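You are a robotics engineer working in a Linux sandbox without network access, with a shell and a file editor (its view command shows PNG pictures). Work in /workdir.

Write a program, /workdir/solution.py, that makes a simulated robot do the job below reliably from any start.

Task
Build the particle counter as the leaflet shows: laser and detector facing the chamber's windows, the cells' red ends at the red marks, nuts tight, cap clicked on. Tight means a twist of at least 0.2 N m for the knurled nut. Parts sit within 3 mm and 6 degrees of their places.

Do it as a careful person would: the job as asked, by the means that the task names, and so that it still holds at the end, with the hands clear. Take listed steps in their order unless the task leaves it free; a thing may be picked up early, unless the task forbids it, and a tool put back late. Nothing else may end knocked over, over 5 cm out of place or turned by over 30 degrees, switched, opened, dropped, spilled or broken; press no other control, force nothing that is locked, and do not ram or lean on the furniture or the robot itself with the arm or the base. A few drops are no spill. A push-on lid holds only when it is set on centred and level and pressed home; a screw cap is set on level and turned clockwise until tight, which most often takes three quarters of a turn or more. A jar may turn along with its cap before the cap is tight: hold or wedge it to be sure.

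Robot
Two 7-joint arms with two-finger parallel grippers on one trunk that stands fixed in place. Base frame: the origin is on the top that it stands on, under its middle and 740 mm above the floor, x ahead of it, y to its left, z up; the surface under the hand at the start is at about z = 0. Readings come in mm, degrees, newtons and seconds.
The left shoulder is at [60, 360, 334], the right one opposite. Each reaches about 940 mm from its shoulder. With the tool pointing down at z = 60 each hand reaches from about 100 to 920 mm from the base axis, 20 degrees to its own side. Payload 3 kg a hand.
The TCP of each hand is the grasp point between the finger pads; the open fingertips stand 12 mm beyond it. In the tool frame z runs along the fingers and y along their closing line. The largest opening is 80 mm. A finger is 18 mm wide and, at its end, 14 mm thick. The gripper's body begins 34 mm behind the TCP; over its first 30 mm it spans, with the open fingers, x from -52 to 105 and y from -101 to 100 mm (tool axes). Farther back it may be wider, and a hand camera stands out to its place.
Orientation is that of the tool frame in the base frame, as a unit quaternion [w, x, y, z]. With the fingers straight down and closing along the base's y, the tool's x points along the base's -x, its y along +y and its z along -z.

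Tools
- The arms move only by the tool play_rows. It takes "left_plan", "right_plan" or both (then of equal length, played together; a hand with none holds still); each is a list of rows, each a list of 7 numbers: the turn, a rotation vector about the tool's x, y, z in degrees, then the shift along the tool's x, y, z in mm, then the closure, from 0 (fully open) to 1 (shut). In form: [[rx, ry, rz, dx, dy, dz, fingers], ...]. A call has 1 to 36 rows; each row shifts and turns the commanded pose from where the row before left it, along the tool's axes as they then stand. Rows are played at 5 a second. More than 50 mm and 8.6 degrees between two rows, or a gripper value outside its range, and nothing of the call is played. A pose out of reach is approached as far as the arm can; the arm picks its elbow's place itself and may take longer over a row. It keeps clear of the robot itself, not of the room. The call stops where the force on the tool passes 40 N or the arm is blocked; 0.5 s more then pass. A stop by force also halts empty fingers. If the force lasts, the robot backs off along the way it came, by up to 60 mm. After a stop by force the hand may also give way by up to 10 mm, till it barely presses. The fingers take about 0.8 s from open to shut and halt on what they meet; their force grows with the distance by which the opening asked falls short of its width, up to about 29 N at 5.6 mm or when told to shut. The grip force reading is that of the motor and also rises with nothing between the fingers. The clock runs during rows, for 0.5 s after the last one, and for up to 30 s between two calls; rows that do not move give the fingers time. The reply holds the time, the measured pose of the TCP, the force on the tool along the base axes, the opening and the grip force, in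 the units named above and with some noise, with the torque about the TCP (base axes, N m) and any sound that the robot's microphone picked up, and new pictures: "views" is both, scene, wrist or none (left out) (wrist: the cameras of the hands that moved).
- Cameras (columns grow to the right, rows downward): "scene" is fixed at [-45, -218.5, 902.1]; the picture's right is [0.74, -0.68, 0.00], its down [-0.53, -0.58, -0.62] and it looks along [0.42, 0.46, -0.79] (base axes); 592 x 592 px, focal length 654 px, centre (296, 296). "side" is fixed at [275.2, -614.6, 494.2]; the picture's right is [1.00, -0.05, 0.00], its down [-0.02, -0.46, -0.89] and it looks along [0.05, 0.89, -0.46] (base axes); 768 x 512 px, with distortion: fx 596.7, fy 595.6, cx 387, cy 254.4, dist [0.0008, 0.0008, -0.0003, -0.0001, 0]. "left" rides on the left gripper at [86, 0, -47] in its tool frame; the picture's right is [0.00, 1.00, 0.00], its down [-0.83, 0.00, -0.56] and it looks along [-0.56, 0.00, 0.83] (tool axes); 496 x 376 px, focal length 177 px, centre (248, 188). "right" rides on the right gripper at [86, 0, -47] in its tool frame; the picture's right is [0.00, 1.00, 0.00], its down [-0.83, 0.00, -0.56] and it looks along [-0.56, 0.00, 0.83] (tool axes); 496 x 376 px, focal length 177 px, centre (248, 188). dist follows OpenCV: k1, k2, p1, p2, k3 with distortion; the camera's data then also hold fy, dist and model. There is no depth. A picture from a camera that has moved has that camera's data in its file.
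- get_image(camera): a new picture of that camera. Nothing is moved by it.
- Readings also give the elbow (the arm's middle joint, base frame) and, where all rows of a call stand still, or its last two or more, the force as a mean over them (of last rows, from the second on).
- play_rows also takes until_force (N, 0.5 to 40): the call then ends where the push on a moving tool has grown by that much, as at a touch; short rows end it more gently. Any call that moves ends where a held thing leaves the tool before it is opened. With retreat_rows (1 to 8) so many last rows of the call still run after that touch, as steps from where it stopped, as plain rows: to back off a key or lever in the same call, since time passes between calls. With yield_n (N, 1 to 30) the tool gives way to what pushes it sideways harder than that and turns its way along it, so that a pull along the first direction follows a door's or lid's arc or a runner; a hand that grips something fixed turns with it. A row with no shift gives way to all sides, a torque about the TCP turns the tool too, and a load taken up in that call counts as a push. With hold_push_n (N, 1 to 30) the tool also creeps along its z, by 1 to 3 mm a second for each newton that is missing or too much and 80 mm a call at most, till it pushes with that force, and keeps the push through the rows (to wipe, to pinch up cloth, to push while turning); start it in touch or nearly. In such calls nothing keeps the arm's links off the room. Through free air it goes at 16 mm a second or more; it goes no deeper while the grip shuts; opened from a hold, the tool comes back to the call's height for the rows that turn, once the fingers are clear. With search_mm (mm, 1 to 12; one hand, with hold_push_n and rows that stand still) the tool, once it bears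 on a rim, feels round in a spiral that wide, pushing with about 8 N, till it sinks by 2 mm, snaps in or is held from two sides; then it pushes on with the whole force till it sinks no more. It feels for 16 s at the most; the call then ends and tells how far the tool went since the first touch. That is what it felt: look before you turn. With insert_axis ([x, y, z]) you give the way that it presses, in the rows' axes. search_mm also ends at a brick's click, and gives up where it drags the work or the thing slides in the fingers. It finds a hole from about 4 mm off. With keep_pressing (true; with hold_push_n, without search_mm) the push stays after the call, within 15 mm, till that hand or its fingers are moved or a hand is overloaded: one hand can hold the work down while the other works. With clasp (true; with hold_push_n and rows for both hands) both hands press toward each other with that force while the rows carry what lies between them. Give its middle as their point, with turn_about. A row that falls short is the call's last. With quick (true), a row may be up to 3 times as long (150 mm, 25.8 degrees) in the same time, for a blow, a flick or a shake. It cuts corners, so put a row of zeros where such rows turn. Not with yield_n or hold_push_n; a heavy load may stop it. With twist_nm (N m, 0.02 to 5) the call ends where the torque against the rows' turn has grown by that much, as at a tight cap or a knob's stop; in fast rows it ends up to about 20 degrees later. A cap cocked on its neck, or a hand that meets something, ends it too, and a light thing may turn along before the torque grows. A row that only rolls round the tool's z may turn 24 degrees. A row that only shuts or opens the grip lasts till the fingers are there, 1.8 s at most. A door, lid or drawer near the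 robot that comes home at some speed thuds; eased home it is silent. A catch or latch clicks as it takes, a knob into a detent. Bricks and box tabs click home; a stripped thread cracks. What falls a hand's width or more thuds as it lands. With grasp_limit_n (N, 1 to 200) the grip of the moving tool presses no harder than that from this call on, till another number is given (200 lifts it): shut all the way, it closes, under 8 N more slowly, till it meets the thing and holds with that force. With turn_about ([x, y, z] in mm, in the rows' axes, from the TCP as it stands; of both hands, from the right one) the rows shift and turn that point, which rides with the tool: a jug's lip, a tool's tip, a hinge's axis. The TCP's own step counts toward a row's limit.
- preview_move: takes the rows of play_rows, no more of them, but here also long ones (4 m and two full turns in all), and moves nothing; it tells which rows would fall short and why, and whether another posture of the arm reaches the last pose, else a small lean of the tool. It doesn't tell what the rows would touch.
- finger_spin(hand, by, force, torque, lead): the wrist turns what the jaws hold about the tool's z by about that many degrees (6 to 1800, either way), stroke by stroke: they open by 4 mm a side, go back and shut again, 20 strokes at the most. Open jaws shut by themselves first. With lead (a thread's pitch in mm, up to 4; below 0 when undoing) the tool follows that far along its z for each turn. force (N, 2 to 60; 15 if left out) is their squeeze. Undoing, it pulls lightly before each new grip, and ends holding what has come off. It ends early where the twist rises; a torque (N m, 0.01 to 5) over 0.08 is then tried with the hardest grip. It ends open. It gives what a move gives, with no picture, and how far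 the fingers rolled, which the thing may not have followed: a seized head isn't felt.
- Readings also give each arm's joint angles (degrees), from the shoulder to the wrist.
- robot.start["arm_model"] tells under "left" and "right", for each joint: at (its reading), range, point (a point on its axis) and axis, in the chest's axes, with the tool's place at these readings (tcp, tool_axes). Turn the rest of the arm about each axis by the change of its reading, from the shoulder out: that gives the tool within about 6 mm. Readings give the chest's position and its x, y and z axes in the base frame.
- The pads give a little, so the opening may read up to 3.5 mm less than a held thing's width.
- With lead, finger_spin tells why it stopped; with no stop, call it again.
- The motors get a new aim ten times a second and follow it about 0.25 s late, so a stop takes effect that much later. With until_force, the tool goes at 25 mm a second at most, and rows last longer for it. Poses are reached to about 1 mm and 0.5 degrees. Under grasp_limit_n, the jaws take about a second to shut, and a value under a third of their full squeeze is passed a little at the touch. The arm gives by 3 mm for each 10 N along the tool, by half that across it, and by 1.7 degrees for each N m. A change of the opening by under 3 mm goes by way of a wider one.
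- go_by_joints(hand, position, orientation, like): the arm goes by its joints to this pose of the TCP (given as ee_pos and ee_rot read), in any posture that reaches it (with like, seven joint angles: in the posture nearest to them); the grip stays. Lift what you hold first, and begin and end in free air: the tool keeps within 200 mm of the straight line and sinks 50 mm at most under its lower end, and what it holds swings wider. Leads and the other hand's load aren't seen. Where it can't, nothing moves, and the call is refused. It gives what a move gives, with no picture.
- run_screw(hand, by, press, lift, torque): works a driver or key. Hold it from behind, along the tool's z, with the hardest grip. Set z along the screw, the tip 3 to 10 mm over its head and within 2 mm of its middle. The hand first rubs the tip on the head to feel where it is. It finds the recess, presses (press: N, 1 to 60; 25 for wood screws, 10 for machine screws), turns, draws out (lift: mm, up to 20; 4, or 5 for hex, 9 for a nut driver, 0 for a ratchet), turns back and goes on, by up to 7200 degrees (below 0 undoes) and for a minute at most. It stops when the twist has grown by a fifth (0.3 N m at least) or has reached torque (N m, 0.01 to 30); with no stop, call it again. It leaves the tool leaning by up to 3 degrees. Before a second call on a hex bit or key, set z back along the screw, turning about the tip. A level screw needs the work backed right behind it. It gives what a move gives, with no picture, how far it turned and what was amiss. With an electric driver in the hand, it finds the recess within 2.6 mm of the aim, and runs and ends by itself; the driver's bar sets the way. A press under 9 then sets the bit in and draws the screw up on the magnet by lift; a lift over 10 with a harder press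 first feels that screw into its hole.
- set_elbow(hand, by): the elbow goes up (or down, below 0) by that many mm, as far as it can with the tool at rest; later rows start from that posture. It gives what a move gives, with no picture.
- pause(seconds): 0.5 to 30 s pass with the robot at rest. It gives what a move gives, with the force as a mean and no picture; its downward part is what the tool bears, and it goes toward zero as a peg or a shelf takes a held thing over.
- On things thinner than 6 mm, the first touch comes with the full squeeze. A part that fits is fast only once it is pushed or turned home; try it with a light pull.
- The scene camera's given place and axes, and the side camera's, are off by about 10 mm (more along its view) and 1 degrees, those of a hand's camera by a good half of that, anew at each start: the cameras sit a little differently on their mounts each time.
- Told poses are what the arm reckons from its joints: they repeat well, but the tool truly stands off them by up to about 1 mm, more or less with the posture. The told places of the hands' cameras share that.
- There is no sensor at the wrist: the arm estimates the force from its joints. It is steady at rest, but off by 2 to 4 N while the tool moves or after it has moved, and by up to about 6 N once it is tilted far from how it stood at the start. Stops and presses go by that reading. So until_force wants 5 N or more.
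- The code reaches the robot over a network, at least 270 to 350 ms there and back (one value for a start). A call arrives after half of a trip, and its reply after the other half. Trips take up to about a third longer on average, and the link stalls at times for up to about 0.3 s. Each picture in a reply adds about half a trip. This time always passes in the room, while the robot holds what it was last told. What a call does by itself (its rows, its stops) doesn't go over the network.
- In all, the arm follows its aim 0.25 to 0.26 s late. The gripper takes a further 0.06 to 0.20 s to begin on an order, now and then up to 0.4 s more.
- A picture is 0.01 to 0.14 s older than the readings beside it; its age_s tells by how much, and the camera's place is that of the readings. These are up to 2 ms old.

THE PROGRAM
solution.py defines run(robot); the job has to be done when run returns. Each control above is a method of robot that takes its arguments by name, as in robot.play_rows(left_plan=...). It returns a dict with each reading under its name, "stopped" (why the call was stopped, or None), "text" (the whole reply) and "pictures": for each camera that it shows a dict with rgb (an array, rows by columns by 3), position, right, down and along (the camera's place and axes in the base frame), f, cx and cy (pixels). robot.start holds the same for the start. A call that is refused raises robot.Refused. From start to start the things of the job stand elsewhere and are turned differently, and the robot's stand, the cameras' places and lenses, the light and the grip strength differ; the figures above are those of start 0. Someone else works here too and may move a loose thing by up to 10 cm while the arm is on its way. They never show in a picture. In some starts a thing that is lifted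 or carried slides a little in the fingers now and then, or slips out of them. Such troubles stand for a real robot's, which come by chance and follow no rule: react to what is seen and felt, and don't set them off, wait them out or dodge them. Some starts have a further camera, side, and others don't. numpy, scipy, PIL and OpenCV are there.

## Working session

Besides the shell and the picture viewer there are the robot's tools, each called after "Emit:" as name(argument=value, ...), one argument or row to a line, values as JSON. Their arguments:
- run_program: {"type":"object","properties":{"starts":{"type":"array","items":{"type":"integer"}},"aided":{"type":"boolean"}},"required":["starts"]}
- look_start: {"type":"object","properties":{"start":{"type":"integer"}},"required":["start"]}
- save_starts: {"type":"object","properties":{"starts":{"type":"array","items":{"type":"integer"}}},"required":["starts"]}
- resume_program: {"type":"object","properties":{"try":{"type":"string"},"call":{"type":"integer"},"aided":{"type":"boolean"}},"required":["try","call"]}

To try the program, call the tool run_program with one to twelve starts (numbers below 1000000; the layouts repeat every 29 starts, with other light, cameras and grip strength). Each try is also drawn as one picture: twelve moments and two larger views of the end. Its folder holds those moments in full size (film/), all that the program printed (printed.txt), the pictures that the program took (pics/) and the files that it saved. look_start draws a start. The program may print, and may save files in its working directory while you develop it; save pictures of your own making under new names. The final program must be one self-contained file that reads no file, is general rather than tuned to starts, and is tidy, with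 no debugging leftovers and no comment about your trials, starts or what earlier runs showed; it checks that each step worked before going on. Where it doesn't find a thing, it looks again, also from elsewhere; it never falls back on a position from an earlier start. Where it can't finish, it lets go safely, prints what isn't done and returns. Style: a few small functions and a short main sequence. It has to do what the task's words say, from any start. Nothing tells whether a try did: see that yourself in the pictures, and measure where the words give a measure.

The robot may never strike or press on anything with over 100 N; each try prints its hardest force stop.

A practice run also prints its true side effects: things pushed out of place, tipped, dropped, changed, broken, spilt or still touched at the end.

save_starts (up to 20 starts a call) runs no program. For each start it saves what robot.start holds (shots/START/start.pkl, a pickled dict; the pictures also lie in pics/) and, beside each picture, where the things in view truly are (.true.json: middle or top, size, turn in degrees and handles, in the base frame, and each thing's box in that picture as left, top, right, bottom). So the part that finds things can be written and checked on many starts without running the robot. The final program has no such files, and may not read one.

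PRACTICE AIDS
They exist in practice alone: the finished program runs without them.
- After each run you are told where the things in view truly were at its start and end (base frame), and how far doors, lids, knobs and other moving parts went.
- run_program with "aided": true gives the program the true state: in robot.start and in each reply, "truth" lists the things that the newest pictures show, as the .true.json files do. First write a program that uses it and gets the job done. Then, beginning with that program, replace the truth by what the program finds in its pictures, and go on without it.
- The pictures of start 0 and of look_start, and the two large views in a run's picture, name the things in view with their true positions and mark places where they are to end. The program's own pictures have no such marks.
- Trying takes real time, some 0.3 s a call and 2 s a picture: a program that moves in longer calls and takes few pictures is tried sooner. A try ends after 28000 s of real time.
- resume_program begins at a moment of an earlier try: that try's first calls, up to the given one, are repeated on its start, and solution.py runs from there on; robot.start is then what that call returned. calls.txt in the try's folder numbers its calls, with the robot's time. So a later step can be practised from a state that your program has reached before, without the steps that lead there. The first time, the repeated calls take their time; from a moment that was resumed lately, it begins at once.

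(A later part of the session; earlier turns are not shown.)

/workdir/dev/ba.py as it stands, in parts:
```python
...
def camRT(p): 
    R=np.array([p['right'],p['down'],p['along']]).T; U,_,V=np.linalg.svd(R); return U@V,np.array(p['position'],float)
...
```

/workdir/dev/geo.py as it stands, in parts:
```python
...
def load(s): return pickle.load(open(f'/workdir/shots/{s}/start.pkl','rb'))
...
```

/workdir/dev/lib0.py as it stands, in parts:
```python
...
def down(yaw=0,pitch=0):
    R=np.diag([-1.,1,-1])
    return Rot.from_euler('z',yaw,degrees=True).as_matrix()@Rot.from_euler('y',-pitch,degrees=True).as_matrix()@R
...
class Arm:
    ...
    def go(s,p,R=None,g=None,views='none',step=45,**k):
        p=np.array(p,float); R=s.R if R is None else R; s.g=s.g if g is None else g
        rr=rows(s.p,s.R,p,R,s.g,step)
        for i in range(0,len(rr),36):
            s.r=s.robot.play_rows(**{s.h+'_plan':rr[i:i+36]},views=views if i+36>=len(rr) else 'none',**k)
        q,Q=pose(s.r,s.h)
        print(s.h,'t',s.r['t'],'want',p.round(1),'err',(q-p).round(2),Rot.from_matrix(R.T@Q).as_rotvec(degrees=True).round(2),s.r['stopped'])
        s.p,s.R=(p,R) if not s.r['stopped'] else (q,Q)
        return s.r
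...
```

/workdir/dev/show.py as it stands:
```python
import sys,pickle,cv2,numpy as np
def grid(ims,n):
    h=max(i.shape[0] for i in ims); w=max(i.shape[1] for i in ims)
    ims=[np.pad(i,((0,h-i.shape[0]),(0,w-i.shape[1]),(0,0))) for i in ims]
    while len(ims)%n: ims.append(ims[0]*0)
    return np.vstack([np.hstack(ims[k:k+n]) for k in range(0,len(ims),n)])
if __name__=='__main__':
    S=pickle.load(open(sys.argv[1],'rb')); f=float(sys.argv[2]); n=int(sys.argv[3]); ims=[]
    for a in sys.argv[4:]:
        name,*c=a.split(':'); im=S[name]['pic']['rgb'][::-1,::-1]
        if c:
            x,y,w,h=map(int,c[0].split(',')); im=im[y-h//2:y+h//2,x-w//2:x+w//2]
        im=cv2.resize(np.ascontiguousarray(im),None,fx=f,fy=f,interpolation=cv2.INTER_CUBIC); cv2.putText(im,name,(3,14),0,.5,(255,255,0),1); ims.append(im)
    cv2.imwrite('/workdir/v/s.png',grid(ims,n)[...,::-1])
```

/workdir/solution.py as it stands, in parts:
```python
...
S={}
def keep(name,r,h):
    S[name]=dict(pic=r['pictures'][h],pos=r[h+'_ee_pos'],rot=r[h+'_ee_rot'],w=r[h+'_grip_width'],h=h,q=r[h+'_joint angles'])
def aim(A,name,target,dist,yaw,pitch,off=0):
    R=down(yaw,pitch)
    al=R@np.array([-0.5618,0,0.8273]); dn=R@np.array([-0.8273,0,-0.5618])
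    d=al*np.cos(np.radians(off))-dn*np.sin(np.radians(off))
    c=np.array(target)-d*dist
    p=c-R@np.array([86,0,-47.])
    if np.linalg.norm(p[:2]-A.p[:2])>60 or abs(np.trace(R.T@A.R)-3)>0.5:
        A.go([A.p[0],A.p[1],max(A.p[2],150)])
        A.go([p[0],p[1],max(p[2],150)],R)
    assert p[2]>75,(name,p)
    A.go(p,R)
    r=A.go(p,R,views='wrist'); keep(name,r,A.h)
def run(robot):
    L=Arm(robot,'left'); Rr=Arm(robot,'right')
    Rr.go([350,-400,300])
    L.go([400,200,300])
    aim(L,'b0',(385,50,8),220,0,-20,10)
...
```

```bash
cd /workdir; python3 - <<'E'
import sys; sys.path.insert(0,'dev')
from ba import *
np.set_printoptions(suppress=True,linewidth=150)
S=pickle.load(open('dev/S19.pkl','rb'))
M=np.array([[0,1,0],[-.8267,0,-.5627],[-.5627,0,.8267]]).T
for n,s in list(S.items())[::2]:
    w,x,y,z=s['rot']; R=Rot.from_quat([x,y,z,w]).as_matrix(); Rc,pc=camRT(s['pic'])
    R2=Rc@M.T
    print(n,s['h'],(R2.T@(pc-s['pos'])).round(2),Rot.from_matrix(R.T@R2).as_rotvec(degrees=True).round(2),s['w'],s['q'])
E
```

```text
b0 left [ 84.97  -0.28 -47.38] [0.08 0.07 0.04] 79.9 [17.4, 14.2, 18.9, 127.7, 8.6, 55.6, 30.5]
b2 left [ 85.78   1.02 -47.14] [-0.01  0.11 -0.02] 79.9 [19.3, 0.0, 28.2, 145.3, 0.2, 34.4, -72.4]
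b4 left [ 85.17  -0.29 -46.95] [ 0.03  0.06 -0.03] 79.9 [19.2, -10.0, 23.3, 141.8, 5.2, 47.4, 38.7]
top1 left [ 84.9   -0.41 -47.53] [-0.   -0.02 -0.06] 79.9 [15.9, 22.8, 14.8, 125.7, -1.2, 40.9, 31.0]
top3 left [ 84.9   -0.37 -46.92] [ 0.01 -0.02 -0.03] 79.9 [25.8, 33.2, 16.3, 108.6, -3.3, 47.0, 42.6]
bot1 left [ 84.68  -0.09 -47.14] [ 0.04 -0.02 -0.  ] 79.9 [28.0, 17.0, 15.0, 136.7, -9.4, 27.0, 51.0]
bot3 left [ 84.96  -0.35 -47.17] [ 0.01  0.07 -0.01] 79.9 [17.9, 6.5, 11.6, 153.0, -3.5, 20.6, 32.9]
side1 left [ 85.23  -0.25 -46.49] [ 0.06 -0.05 -0.01] 79.9 [38.4, 9.8, 6.1, 143.6, -67.0, 20.1, 107.0]
jet2 left [ 85.28   0.6  -46.85] [-0.05  0.02  0.01] 79.9 [-16.9, 33.5, 49.3, 125.4, -41.5, 38.8, -8.3]
sleeve left [ 84.86   0.01 -47.04] [-0.01  0.02 -0.06] 79.9 [-19.3, -43.8, 108.1, 161.1, 74.6, 16.7, 20.0]
chamber left [ 85.3    0.89 -47.13] [-0.09 -0.04 -0.05] 79.9 [3.4, -51.8, 77.6, 173.7, 93.8, 56.5, -80.5]
rack left [ 85.53  -0.87 -46.98] [0.04 0.01 0.02] 79.9 [-3.9, -98.3, 83.5, 173.7, 62.9, 104.0, 32.8]
rack3 left [ 85.81   0.87 -47.56] [-0.08  0.01 -0.04] 79.9 [-20.9, -82.1, 67.5, 173.7, 69.3, 113.4, -120.2]
laser2 left [ 85.24   0.68 -47.54] [-0.05 -0.07 -0.03] 79.9 [-23.9, -74.0, 83.5, 159.4, 62.9, 96.6, -59.8]
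rb1 right [ 85.42   0.48 -45.95] [ 0.01 -0.04  0.02] 79.9 [-7.6, 28.0, 61.1, 124.3, -34.2, 46.6, 15.3]
rb3 right [ 86.58   0.02 -46.18] [ 0.06 -0.07 -0.04] 79.9 [1.9, 11.3, 45.8, 134.5, -13.0, 38.1, 117.5]
board right [ 86.34   0.44 -46.2 ] [-0.04 -0.04 -0.08] 79.9 [-46.9, 23.1, 47.4, 140.9, -37.4, 28.2, 52.2]
spacer right [ 86.52   0.51 -46.26] [-0.04 -0.01  0.01] 79.9 [-30.8, -15.3, 52.2, 164.2, -96.2, -4.5, 119.9]
pump2 right [ 86.35   0.47 -46.36] [ 0.07 -0.04  0.  ] 79.9 [65.0, -19.7, -53.6, 168.0, -31.8, 26.6, 91.2]
cell right [ 85.67   0.68 -46.02] [ 0.    0.12 -0.06] 79.9 [104.6, -27.4, -73.6, 166.7, -53.4, 31.2, 40.2]
g0 right [ 86.05   0.64 -46.26] [ 0.02 -0.02  0.04] 79.9 [-34.7, -79.2, 62.7, 157.9, 57.9, 91.9, -18.4]
g0.5 right [ 85.94   0.73 -46.27] [ 0.02 -0.02  0.04] 40.1 [-34.7, -79.2, 62.7, 157.9, 57.9, 91.9, -18.4]
g1 right [ 85.96   0.62 -46.36] [ 0.02 -0.02  0.05] 0.0 [-34.7, -79.2, 62.7, 158.0, 57.9, 91.9, -18.4]
```

```bash
cd /workdir; python3 - <<'E'
import sys; sys.path.insert(0,'dev')
from ba import *
np.set_printoptions(suppress=True,linewidth=150)
S=pickle.load(open('dev/S19.pkl','rb'))
M=np.array([[0,1,0],[-.8267,0,-.5627],[-.5627,0,.8267]]).T
for h in ('left','right'):
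    A=[];b=[]
    for n,s in S.items():
        if s['h']!=h: continue
        Rc,pc=camRT(s['pic']); R=Rc@M.T
        A.append(np.c_[R,np.eye(3)]); b.append(pc-s['pos'])
    A=np.vstack(A);b=np.hstack(b); x=np.linalg.lstsq(A,b,rcond=None)[0]; print(h,x.round(2),np.std(A@x-b))
for s in range(12):
    d=pickle.load(open(f'shots/{s}/start.pkl','rb'))
    o=[]
    for h in ('left','right'):
        Rc,pc=camRT(d['pictures'][h]); R=Rc@M.T
        am=d['arm_model'][h]
        o+=[(R.T@(pc-d[h+'_ee_pos'])).round(2),(np.array(am['tcp'])+d['chest position']-d[h+'_ee_pos']).round(2)]
    print(s,*o)
E
python3 dev/show.py dev/S19.pkl 4 4 jet:248,265,120,120 jet2:248,265,120,120 cap:248,265,120,120 sleeve:248,265,120,120 sleeve2:248,285,120,120 capsule:248,265,120,120 spacer:248,265,120,120 g0:160,90,120,120 g0.5:210,90,120,120  g0.75:240,90,120,120 g1:240,90,120,120
```

```text
left [ 85.77  -0.03 -47.21   0.83  -0.22  -0.14] 0.14558595444112662
right [ 85.89   0.07 -47.35  -0.2    0.56  -1.19] 0.10121572140760807
0 [ 85.19   0.23 -47.2 ] [-0.1  0.2  0.2] [ 86.27   0.57 -45.98] [0.  0.2 0. ]
1 [ 85.08  -0.22 -47.24] [0.  0.1 0.2] [ 86.27   0.54 -46.26] [ 0.  -0.1  0. ]
2 [ 85.96   1.15 -46.99] [ 0.  -0.  -0.1] [ 86.04  -0.47 -45.73] [ 0.1  0.1 -0.2]
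3 [ 86.68   0.51 -47.24] [ 0.  -0.2  0.1] [ 85.84  -0.86 -45.94] [-0.1 -0.3 -0.1]
4 [ 86.55  -0.47 -47.41] [0.1 0.  0.2] [ 85.07   0.24 -46.26] [ 0.  -0.2  0.1]
5 [ 85.14  -0.89 -46.92] [0. 0. 0.] [ 85.52   0.78 -45.96] [ 0.1 -0.   0. ]
6 [ 84.64   0.54 -47.04] [0.  0.  0.2] [ 86.75   0.14 -46.21] [ 0.  -0.1  0.3]
7 [ 86.61  -0.53 -46.9 ] [ 0.4 -0.3  0. ] [ 85.15  -0.2  -45.61] [ 0.1 -0.3 -0.1]
8 [ 85.02   0.17 -47.06] [-0.1  0.   0. ] [ 86.1    0.61 -46.22] [ 0.  -0.1 -0.1]
9 [ 85.05   0.24 -46.81] [-0.2  0.  -0.2] [ 80.15  -0.13 -37.1 ] [-0.1 -0.2  0. ]
10 [ 84.88   0.27 -47.12] [ 0.1 -0.2 -0.1] [ 86.57   0.02 -46.26] [-0.1  0.  -0.1]
11 [ 86.58   0.82 -46.94] [-0.1  0.1 -0.3] [ 85.7   -0.84 -45.1 ] [-0.2  0.  -0.2]
```

View /workdir/v/s.png

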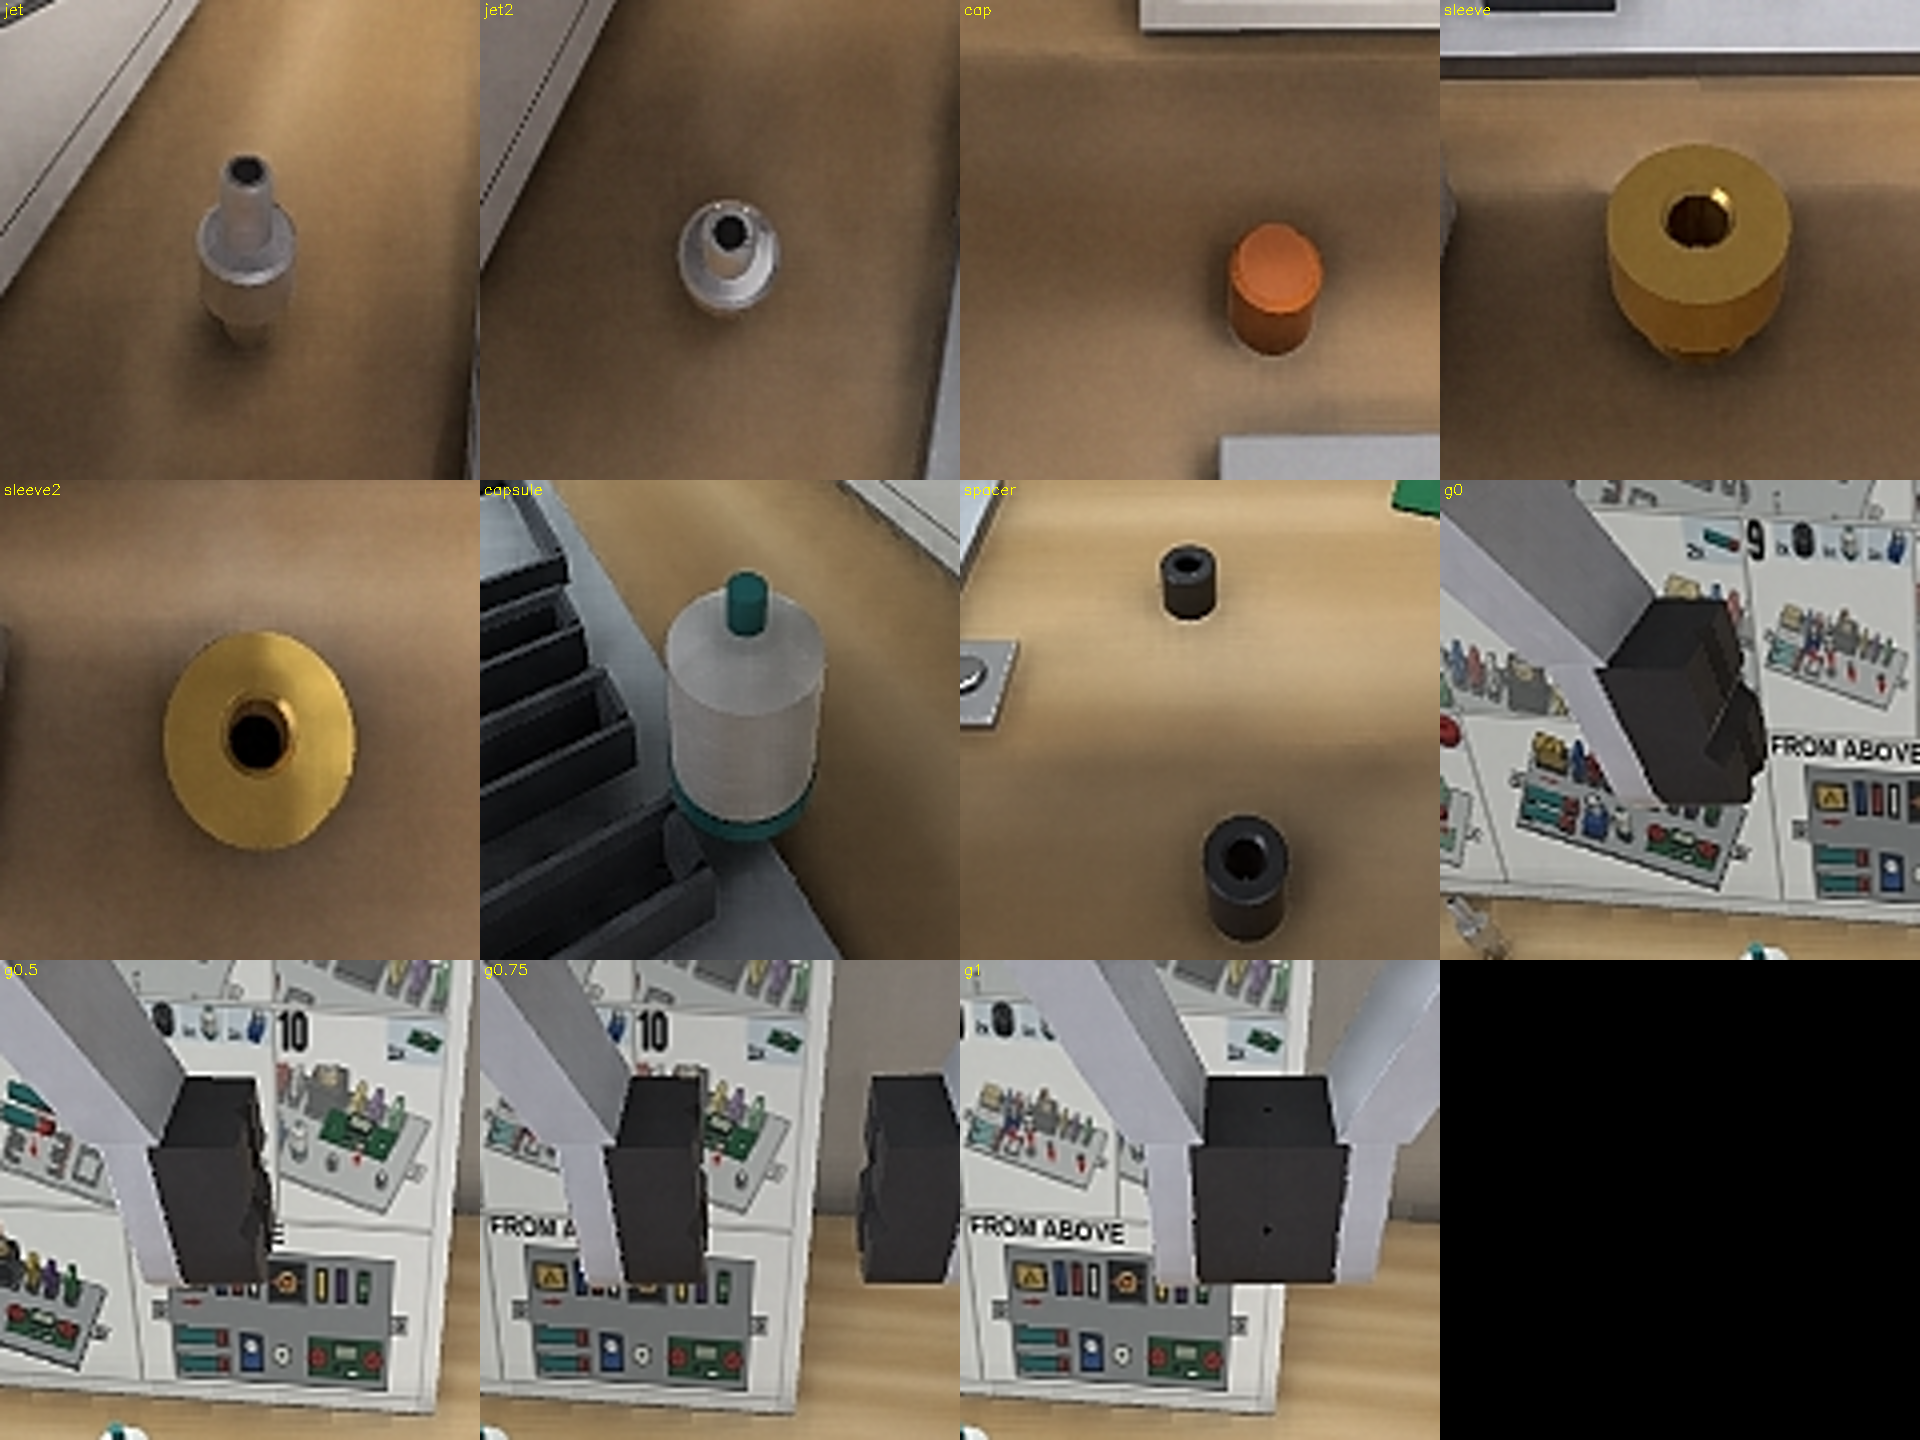

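```bash
cd /workdir; python3 - <<'E'
s=open('dev/lib0.py').read()
s=s.replace("print(s.h,'t'","if np.abs(q-p).max()>2.5 or s.r['stopped']: print(s.h,'t'")
s=s.replace("if not s.r['stopped'] else (q,Q)","if not s.r['stopped'] and np.abs(q-p).max()<2.5 else (q,Q)")
s+='''
S={}
def keep(name,r,h):
    S[name]=dict(pic=r['pictures'][h],pos=r[h+'_ee_pos'],rot=r[h+'_ee_rot'],w=r[h+'_grip_width'],h=h,q=r[h+'_joint angles'],truth=r.get('truth'),
       other={k:v for k,v in r.items() if k.startswith(('left','right'))})
def aim(A,name,target,dist,yaw,pitch,off=0,zmin=70):
    R=down(yaw,pitch)
    al=R@np.array([-0.5618,0,0.8273]); dn=R@np.array([-0.8273,0,-0.5618])
    d=al*np.cos(np.radians(off))-dn*np.sin(np.radians(off))
    c=np.array(target)-d*dist
    p=c-R@np.array([86,0,-47.])
    if np.linalg.norm(p[:2]-A.p[:2])>60 or abs(np.trace(R.T@A.R)-3)>0.5:
        A.go([A.p[0],A.p[1],max(A.p[2],160)])
        A.go([p[0],p[1],max(p[2],160)],R)
    p[2]=max(p[2],zmin)
    A.go(p,R)
    r=A.go(p,R,views='wrist'); keep(name,r,A.h)
'''
open('dev/lib0.py','w').write(s)
E
cat dev/lib0.py > solution.py; cat >> solution.py <<'E'
def run(robot):
    L=Arm(robot,'left'); Rr=Arm(robot,'right')
    r=robot.preview_move(left_plan=[[0,0,0,400,0,200,0],[0,0,0,-1000,0,0,0]]); print({k:v for k,v in r.items() if k=='text' or not k.startswith(('left','right'))})
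    Rr.go([350,-400,300])
    L.go([400,200,300])
    aim(L,'b0',(365,20,8),220,0,-20,10)
    aim(L,'b1',(365,20,8),220,-60,0,20)
    aim(L,'b2',(365,20,8),220,-120,0,20)
    aim(L,'b3',(365,20,8),220,60,0,20)
    aim(L,'jet',(490,-22,8),125,-90,0,30)
    aim(L,'jet2',(490,-22,8),125,0,10,30)
    aim(L,'chamber',(449,452,23),130,0,0,30,90)
    aim(L,'chamber2',(449,452,23),140,30,25,20,90)
    aim(L,'chamber3',(449,452,23),140,80,25,20,90)
    aim(L,'rack',(335,280,31),140,0,0,30,90)
    aim(L,'rack2',(335,280,31),150,-60,20,20,90)
    aim(L,'rack3',(335,280,31),150,60,20,20,90)
    aim(L,'rack4',(335,280,31),140,-90,0,30,90)
    aim(L,'capsule',(246,-22,28),130,-100,35,10,90)
    aim(L,'stand',(220,110,15),140,-90,10,25,90)
    L.go([400,300,300],down())
    aim(Rr,'rb0',(365,20,8),220,0,-20,10)
    aim(Rr,'rb1',(365,20,8),220,60,0,20)
    aim(Rr,'rb2',(365,20,8),220,120,0,20)
    aim(Rr,'rb3',(365,20,8),220,-60,0,20)
    aim(Rr,'pump',(531,-168,22),125,0,0,30,80)
    aim(Rr,'pump2',(531,-168,22),125,15,35,15,80)
    aim(Rr,'pump3',(531,-168,22),125,75,35,15,80)
    aim(Rr,'board',(445,-335,5),125,0,0,32)
    aim(Rr,'board2',(445,-335,5),125,-30,35,20)
    aim(Rr,'board3',(445,-335,5),125,60,35,20)
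    aim(Rr,'cell',(329,-213,9),125,0,0,32)
    aim(Rr,'tray',(226,-285,9),150,90,0,32)
    aim(Rr,'laser',(120,-32,18),140,150,0,32,90)
    aim(Rr,'laser2',(120,-32,18),150,140,25,20,90)
    aim(Rr,'nut',(180,-45,6),125,90,25,25,90)
    aim(Rr,'pole',(0,0,60),330,150,25,0,90)
    aim(Rr,'pole2',(0,0,60),330,110,15,0,90)
    aim(Rr,'lbase',(60,300,60),350,130,15,0,90)
    Rr.go([400,-200,250],down(90,30))
    for i,yaw in enumerate((0,-90,90)):
        L.go([400,100,250],down(yaw),g=0.5)
        keep(f'hand{i}',Rr.go([400,-90,250],down(90,55),views='wrist'),'right')
    pickle.dump(S,open('S.pkl','wb'))
    print({(t['name'],tuple(t['size'])) for s in S.values() for t in (s['truth'] or [])})
E
```

```text
(no output)
```

Emit:
run_program(
  starts=[13],
  aided=true,
)

```text
start 13: the program ran to its end; ended at 219 s after 143 calls; force stops 2, the hardest at 40 N; side effects: none; picture: runs/005_start13/film.png
truly, at the start (base frame, mm): focusing lens middle [333.0, 319.0, 31.0], turned -87.0 degrees; aperture plate middle [336.0, 265.0, 31.0], turned -87.0 degrees; shaping lens middle [338.0, 211.0, 31.0], turned -87.0 degrees; beam stop middle [332.0, 346.0, 31.0], turned -87.0 degrees; collecting lens middle [337.0, 238.0, 31.0], turned -87.0 degrees; detector plate middle [334.0, 292.0, 31.0], turned -87.0 degrees; laser module middle [120.0, -32.0, 18.0], turned -61.0 degrees; scattering chamber middle [449.0, 452.0, 23.0], turned 86.0 degrees; sheath sleeve middle [136.0, 36.0, 12.0], turned 156.0 degrees; sample jet middle [490.0, -22.0, 8.0], turned 91.0 degrees; exhaust capsule middle [246.0, -22.0, 28.0], turned -38.0 degrees; air pump middle [531.0, -168.0, 22.0], turned 105.0 degrees; battery cell middle [329.0, -213.0, 9.0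], turned 49.0 degrees; battery cell middle [226.0, -285.0, 16.0], turned 109.0 degrees; spacer sleeve middle [258.0, 178.0, 7.0], turned -94.0 degrees; spacer sleeve middle [143.0, 125.0, 7.0], turned 56.0 degrees
truly, at the end (base frame, mm): focusing lens middle [333.0, 319.0, 31.0], turned -87.0 degrees; aperture plate middle [336.0, 265.0, 31.0], turned -87.0 degrees; shaping lens middle [338.0, 211.0, 31.0], turned -87.0 degrees; beam stop middle [332.0, 346.0, 31.0], turned -87.0 degrees; collecting lens middle [337.0, 238.0, 31.0], turned -87.0 degrees; detector plate middle [334.0, 292.0, 31.0], turned -87.0 degrees; laser module middle [120.0, -32.0, 18.0], turned -61.0 degrees; scattering chamber middle [449.0, 452.0, 23.0], turned 86.0 degrees; sheath sleeve middle [136.0, 36.0, 12.0], turned 156.0 degrees; sample jet middle [490.0, -22.0, 8.0], turned 91.0 degrees; exhaust capsule middle [246.0, -22.0, 28.0], turned -38.0 degrees; air pump middle [531.0, -168.0, 22.0], turned 105.0 degrees; battery cell middle [329.0, -213.0, 9.0], turned 49.0 degrees; battery cell middle [226.0, -285.0, 16.0], turned 109.0 degrees; spacer sleeve middle [258.0, 178.0, 7.0], turned -94.0 degrees; spacer sleeve middle [143.0, 125.0, 7.0], turned 56.0 degrees
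want [ 410.2 -213.   160. ] err [ 32.75 -79.4   -0.4 ] [  2.31 -21.09   5.65] None
right t 171.8 want [ 226.  -204.7  160. ] err [45.6 -0.5  0. ] [ 0.16  0.33 21.35] None
right t 172.8 want [ 226.  -204.7  111.9] err [43.9   1.   45.31] [ 0.16  0.33 20.52] None
right t 173.8 want [ 226.  -204.7  111.9] err [41.6   2.3  42.01] [ 0.08  0.41 18.96] None
right t 176.2 want [ 50.1   8.3 160. ] err [ 202.97 -196.14    1.1 ] [-0.41  0.36 73.65] None
right t 177.2 want [ 50.1   8.3 110.9] err [ 202.77 -194.44   49.8 ] [-0.44  0.25 72.91] None
right t 178.3 want [ 50.1   8.3 110.9] err [ 201.27 -192.74   49.4 ] [-0.44  0.25 72.34] None
right t 180.5 want [117.7 -30.  160. ] err [ 132.63 -151.05    0.3 ] [12.37 22.54 60.06] None
right t 181.5 want [117.7 -30.  128. ] err [ 131.53 -147.85   32.37] [12.01 21.91 59.03] None
right t 182.6 want [117.7 -30.  128. ] err [ 130.13 -144.35   30.97] [11.46 21.34 57.7 ] None
right t 184.8 want [180.  -17.4 160. ] err [  66.7  -152.38    0.7 ] [-0.08 23.33  8.72] None
right t 185.8 want [180.  -17.4 103.2] err [  67.1  -148.68   56.64] [-0.1  22.93  8.22] None
right t 186.9 want [180.  -17.4 103.2] err [  67.2  -145.78   55.64] [-0.58 22.28  8.32] None
right t 189.4 want [160.7 -92.8 222.8] err [ 73.67 -58.3  -51.43] [11.5  15.11 55.29] None
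right t 195.1 want [  52.8 -145.2  252.6] err [102.06  50.59 -28.68] [-12.94  -8.86 -35.14] None
right t 196.2 want [  52.8 -145.2  252.6] err [102.06  50.29 -27.48] [-12.78  -8.89 -34.68] None
right t 197.2 want [  52.8 -145.2  252.6] err [101.96  49.49 -26.38] [-12.91  -8.56 -34.09] None
right t 199.7 want [169.  170.  265.7] err [  -9.94 -192.25  -28.46] [ -4.89  -6.65 -10.94] None
right t 200.7 want [169.  170.  265.7] err [  -9.84 -192.55  -28.56] [ -4.79  -6.68 -10.99] None
right t 201.7 want [169.  170.  265.7] err [  -9.84 -192.55  -28.56] [ -4.79  -6.68 -10.99] None
right t 203.9 want [ 400. -200.  250.] err [-68.9  49.8  -4.5] [ -6.77   1.76 -13.33] None
{('laser module', (44.0, 26.0, 36.0)), ('beam stop', (8.0, 34.0, 42.0)), ('battery cell', (65.0, 18.0, 18.0)), ('detector plate', (8.0, 34.0, 42.0)), ('focusing lens', (8.0, 34.0, 42.0)), ('air pump', (24.0, 44.0, 44.0)), ('spacer sleeve', (15.0, 15.0, 14.0)), ('sample jet', (16.0, 16.0, 40.0)), ('sheath sleeve', (26.0, 26.0, 23.0)), ('collecting lens', (8.0, 34.0, 42.0)), ('scattering chamber', (44.0, 44.0, 46.0)), ('exhaust capsule', (25.0, 25.0, 55.0)), ('aperture plate', (8.0, 34.0, 42.0)), ('shaping lens', (8.0, 34.0, 42.0))}
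```

```bash
cd /workdir; cp runs/005_start13/S.pkl dev/S13.pkl; head -c 3500 runs/005_start13/printed.txt; python3 dev/show.py dev/S13.pkl 3 4 jet:248,285,160,160 jet2:248,285,160,160 chamber:248,285,160,160 chamber2:248,250,160,160 chamber3:248,250,160,160 capsule:248,220,160,160 pump:248,285,160,160 pump2:248,235,160,160 pump3:248,235,160,160 board:248,285,200,160 board2:248,250,200,160 board3:248,250,200,160
```

```text
{'stopped': None, 'text': 'left hand would fall short: row 1, 2 (row 1: joint 4 at its end (1 is at the shoulder); short by 143.0 mm and 0.0 degrees; no clear posture reaches the last pose from here)', 'truth': [{'name': 'focusing lens', 'centre': [333.0, 319.0, 31.0], 'size': [8.0, 34.0, 42.0], 'yaw': -87.0, 'tilt': 0, 'foot_top_z': [10.0, 52.0]}, {'name': 'aperture plate', 'centre': [336.0, 265.0, 31.0], 'size': [8.0, 34.0, 42.0], 'yaw': -87.0, 'tilt': 0, 'foot_top_z': [10.0, 52.0]}, {'name': 'shaping lens', 'centre': [338.0, 211.0, 31.0], 'size': [8.0, 34.0, 42.0], 'yaw': -87.0, 'tilt': 0, 'foot_top_z': [10.0, 52.0]}, {'name': 'beam stop', 'centre': [332.0, 346.0, 31.0], 'size': [8.0, 34.0, 42.0], 'yaw': -87.0, 'tilt': 0, 'foot_top_z': [10.0, 52.0]}, {'name': 'collecting lens', 'centre': [337.0, 238.0, 31.0], 'size': [8.0, 34.0, 42.0], 'yaw': -87.0, 'tilt': 0, 'foot_top_z': [10.0, 52.0]}, {'name': 'detector plate', 'centre': [334.0, 292.0, 31.0], 'size': [8.0, 34.0, 42.0], 'yaw': -87.0, 'tilt': 0, 'foot_top_z': [10.0, 52.0]}, {'name': 'laser module', 'centre': [120.0, -32.0, 18.0], 'size': [44.0, 26.0, 36.0], 'yaw': -61.0, 'tilt': 0, 'foot_top_z': [0.0, 36.0]}, {'name': 'scattering chamber', 'centre': [449.0, 452.0, 23.0], 'size': [44.0, 44.0, 46.0], 'yaw': 86.0, 'tilt': 0, 'foot_top_z': [0.0, 46.0]}, {'name': 'sheath sleeve', 'centre': [136.0, 36.0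, 12.0], 'size': [26.0, 26.0, 23.0], 'yaw': 156.0, 'tilt': 0, 'foot_top_z': [0.0, 23.0]}, {'name': 'sample jet', 'centre': [490.0, -22.0, 8.0], 'size': [16.0, 16.0, 40.0], 'yaw': 91.0, 'tilt': 90, 'foot_top_z': [-2.0, 17.0]}, {'name': 'exhaust capsule', 'centre': [246.0, -22.0, 28.0], 'size': [25.0, 25.0, 55.0], 'yaw': -38.0, 'tilt': 0, 'foot_top_z': [0.0, 56.0]}, {'name': 'air pump', 'centre': [531.0, -168.0, 22.0], 'size': [24.0, 44.0, 44.0], 'yaw': 105.0, 'tilt': 0, 'foot_top_z': [0.0, 45.0]}, {'name': 'battery cell', 'centre': [329.0, -213.0, 9.0], 'size': [65.0, 18.0, 18.0], 'yaw': 49.0, 'tilt': 0, 'foot_top_z': [0.0, 18.0]}, {'name': 'battery cell', 'centre': [226.0, -285.0, 16.0], 'size': [65.0, 18.0, 18.0], 'yaw': 109.0, 'tilt': 0, 'foot_top_z': [7.0, 25.0]}, {'name': 'spacer sleeve', 'centre': [258.0, 178.0, 7.0], 'size': [15.0, 15.0, 14.0], 'yaw': -94.0, 'tilt': 0, 'foot_top_z': [0.0, 14.0]}, {'name': 'spacer sleeve', 'centre': [143.0, 125.0, 7.0], 'size': [15.0, 15.0, 14.0], 'yaw': 56.0, 'tilt': 0, 'foot_top_z': [0.0, 14.0]}], 'pictures': {}}
left t 74.7 want [341.3 269.1 160. ] err [ 7.69  1.33 -0.9 ] [-0.98  1.81 -6.4 ] None
left t 75.8 want [341.3 269.1 140.3] err [ 6.39  0.33 13.96] [-0.58  1.51 -4.6 ] None
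left t 76.8 want [341.3 269.1 140.3] err [ 6.39 -0.07 10.86] [-0.3   1.46 -3.61] None
left t 79.0 want [341.3 290.9 160. ] err [  7.39 -22.13  -0.6 ] [ 38.63   1.95 108.93] None
left t 80.1 want [341.3 290.9 140.3] err [  9.09 -21.63  18.56] [ 38.07   1.91 107.04] None
left t 81.2 want [341.3 290.9 140.3] err [  9.69 -21.83  18.46] [ 37.34   1.92 105.14] None
right t 131.8 want [ 607.9 -168.    99.7] err [ 2.31 -0.1  57.03] [-0.92 -0.69 -0.23] stopped in row 2 (right hand): the force on the tool passed its limit at 40 N (the readings are from after the stop); the commanded pose is now the measured one
right t 133.0 want [ 607.9 -168.    99.7] err [ 3.31  1.3  52.23] [-1.37 -0.92 -0.46] stopped in row 2 (right hand): the force on the tool passed its limit at 40 N (the readings are from after the stop); the commanded pose is now the measured one
right t 148.8 want [ 526.2 -
```

View /workdir/v/s.png

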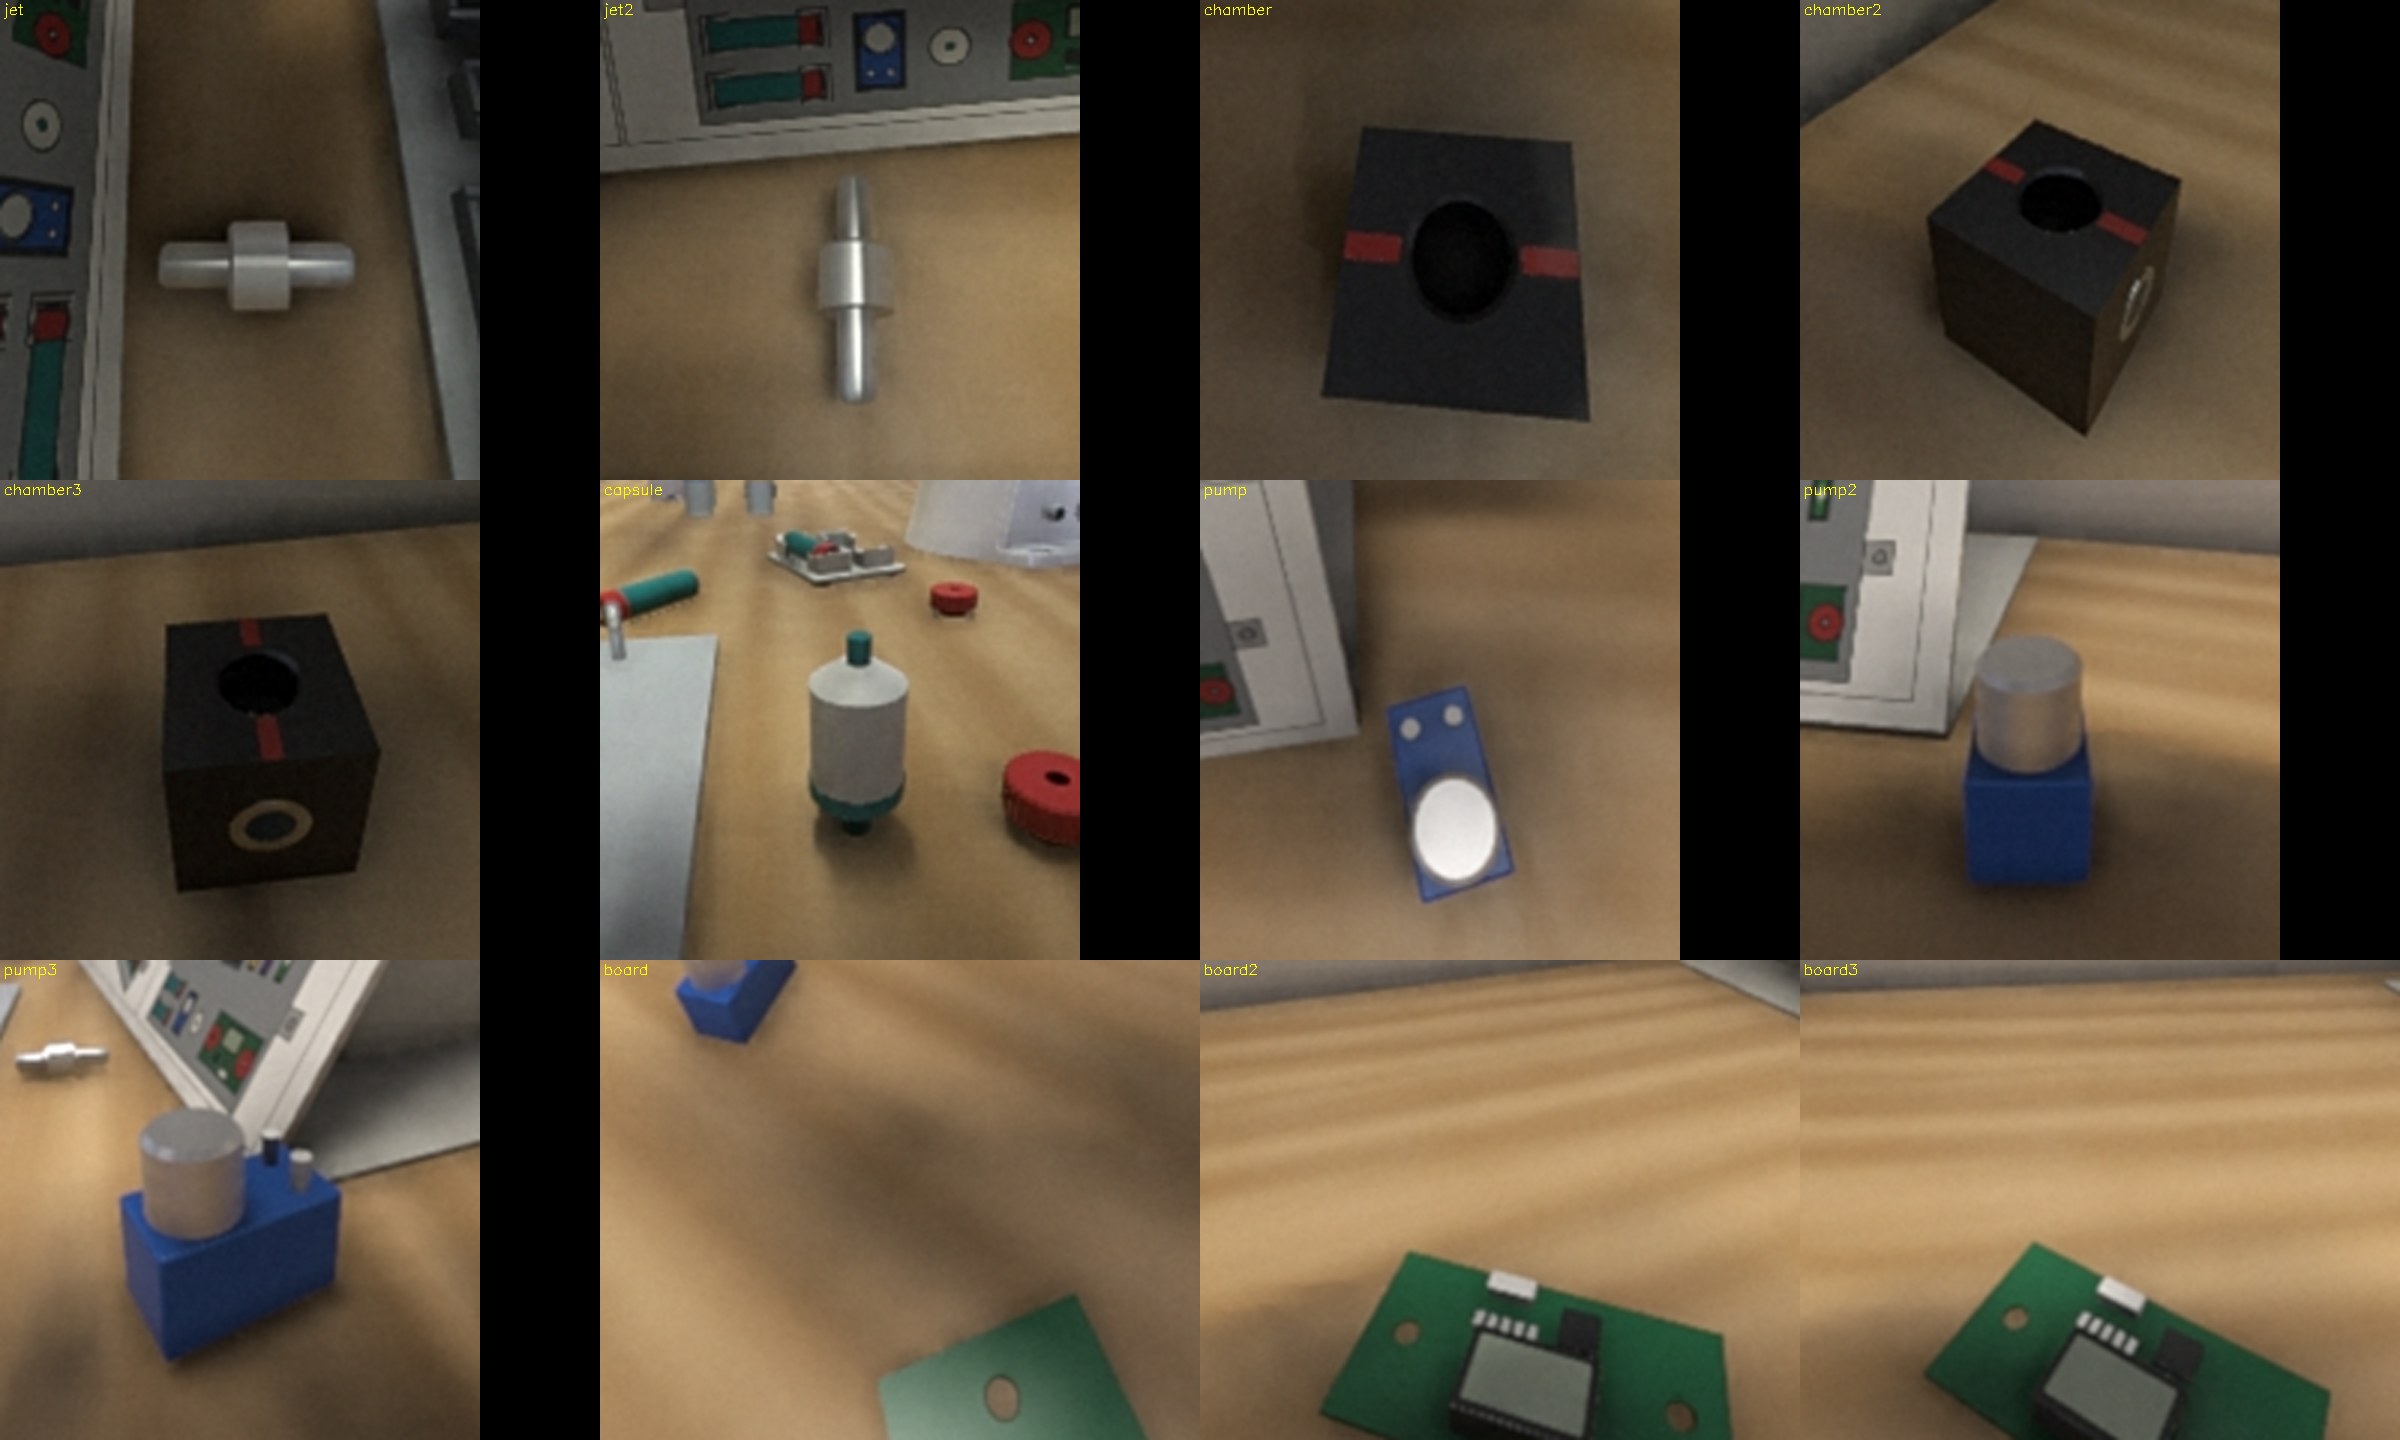

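```bash
cd /workdir; python3 dev/show.py dev/S13.pkl 1.3 3 hand0 hand1 hand2 pole2 lbase rack2; cp v/s.png v/s2.png;  python3 dev/show.py dev/S13.pkl 3 2 rack:248,280,320,150 stand:248,260,320,150
```

```text
(no output)
```

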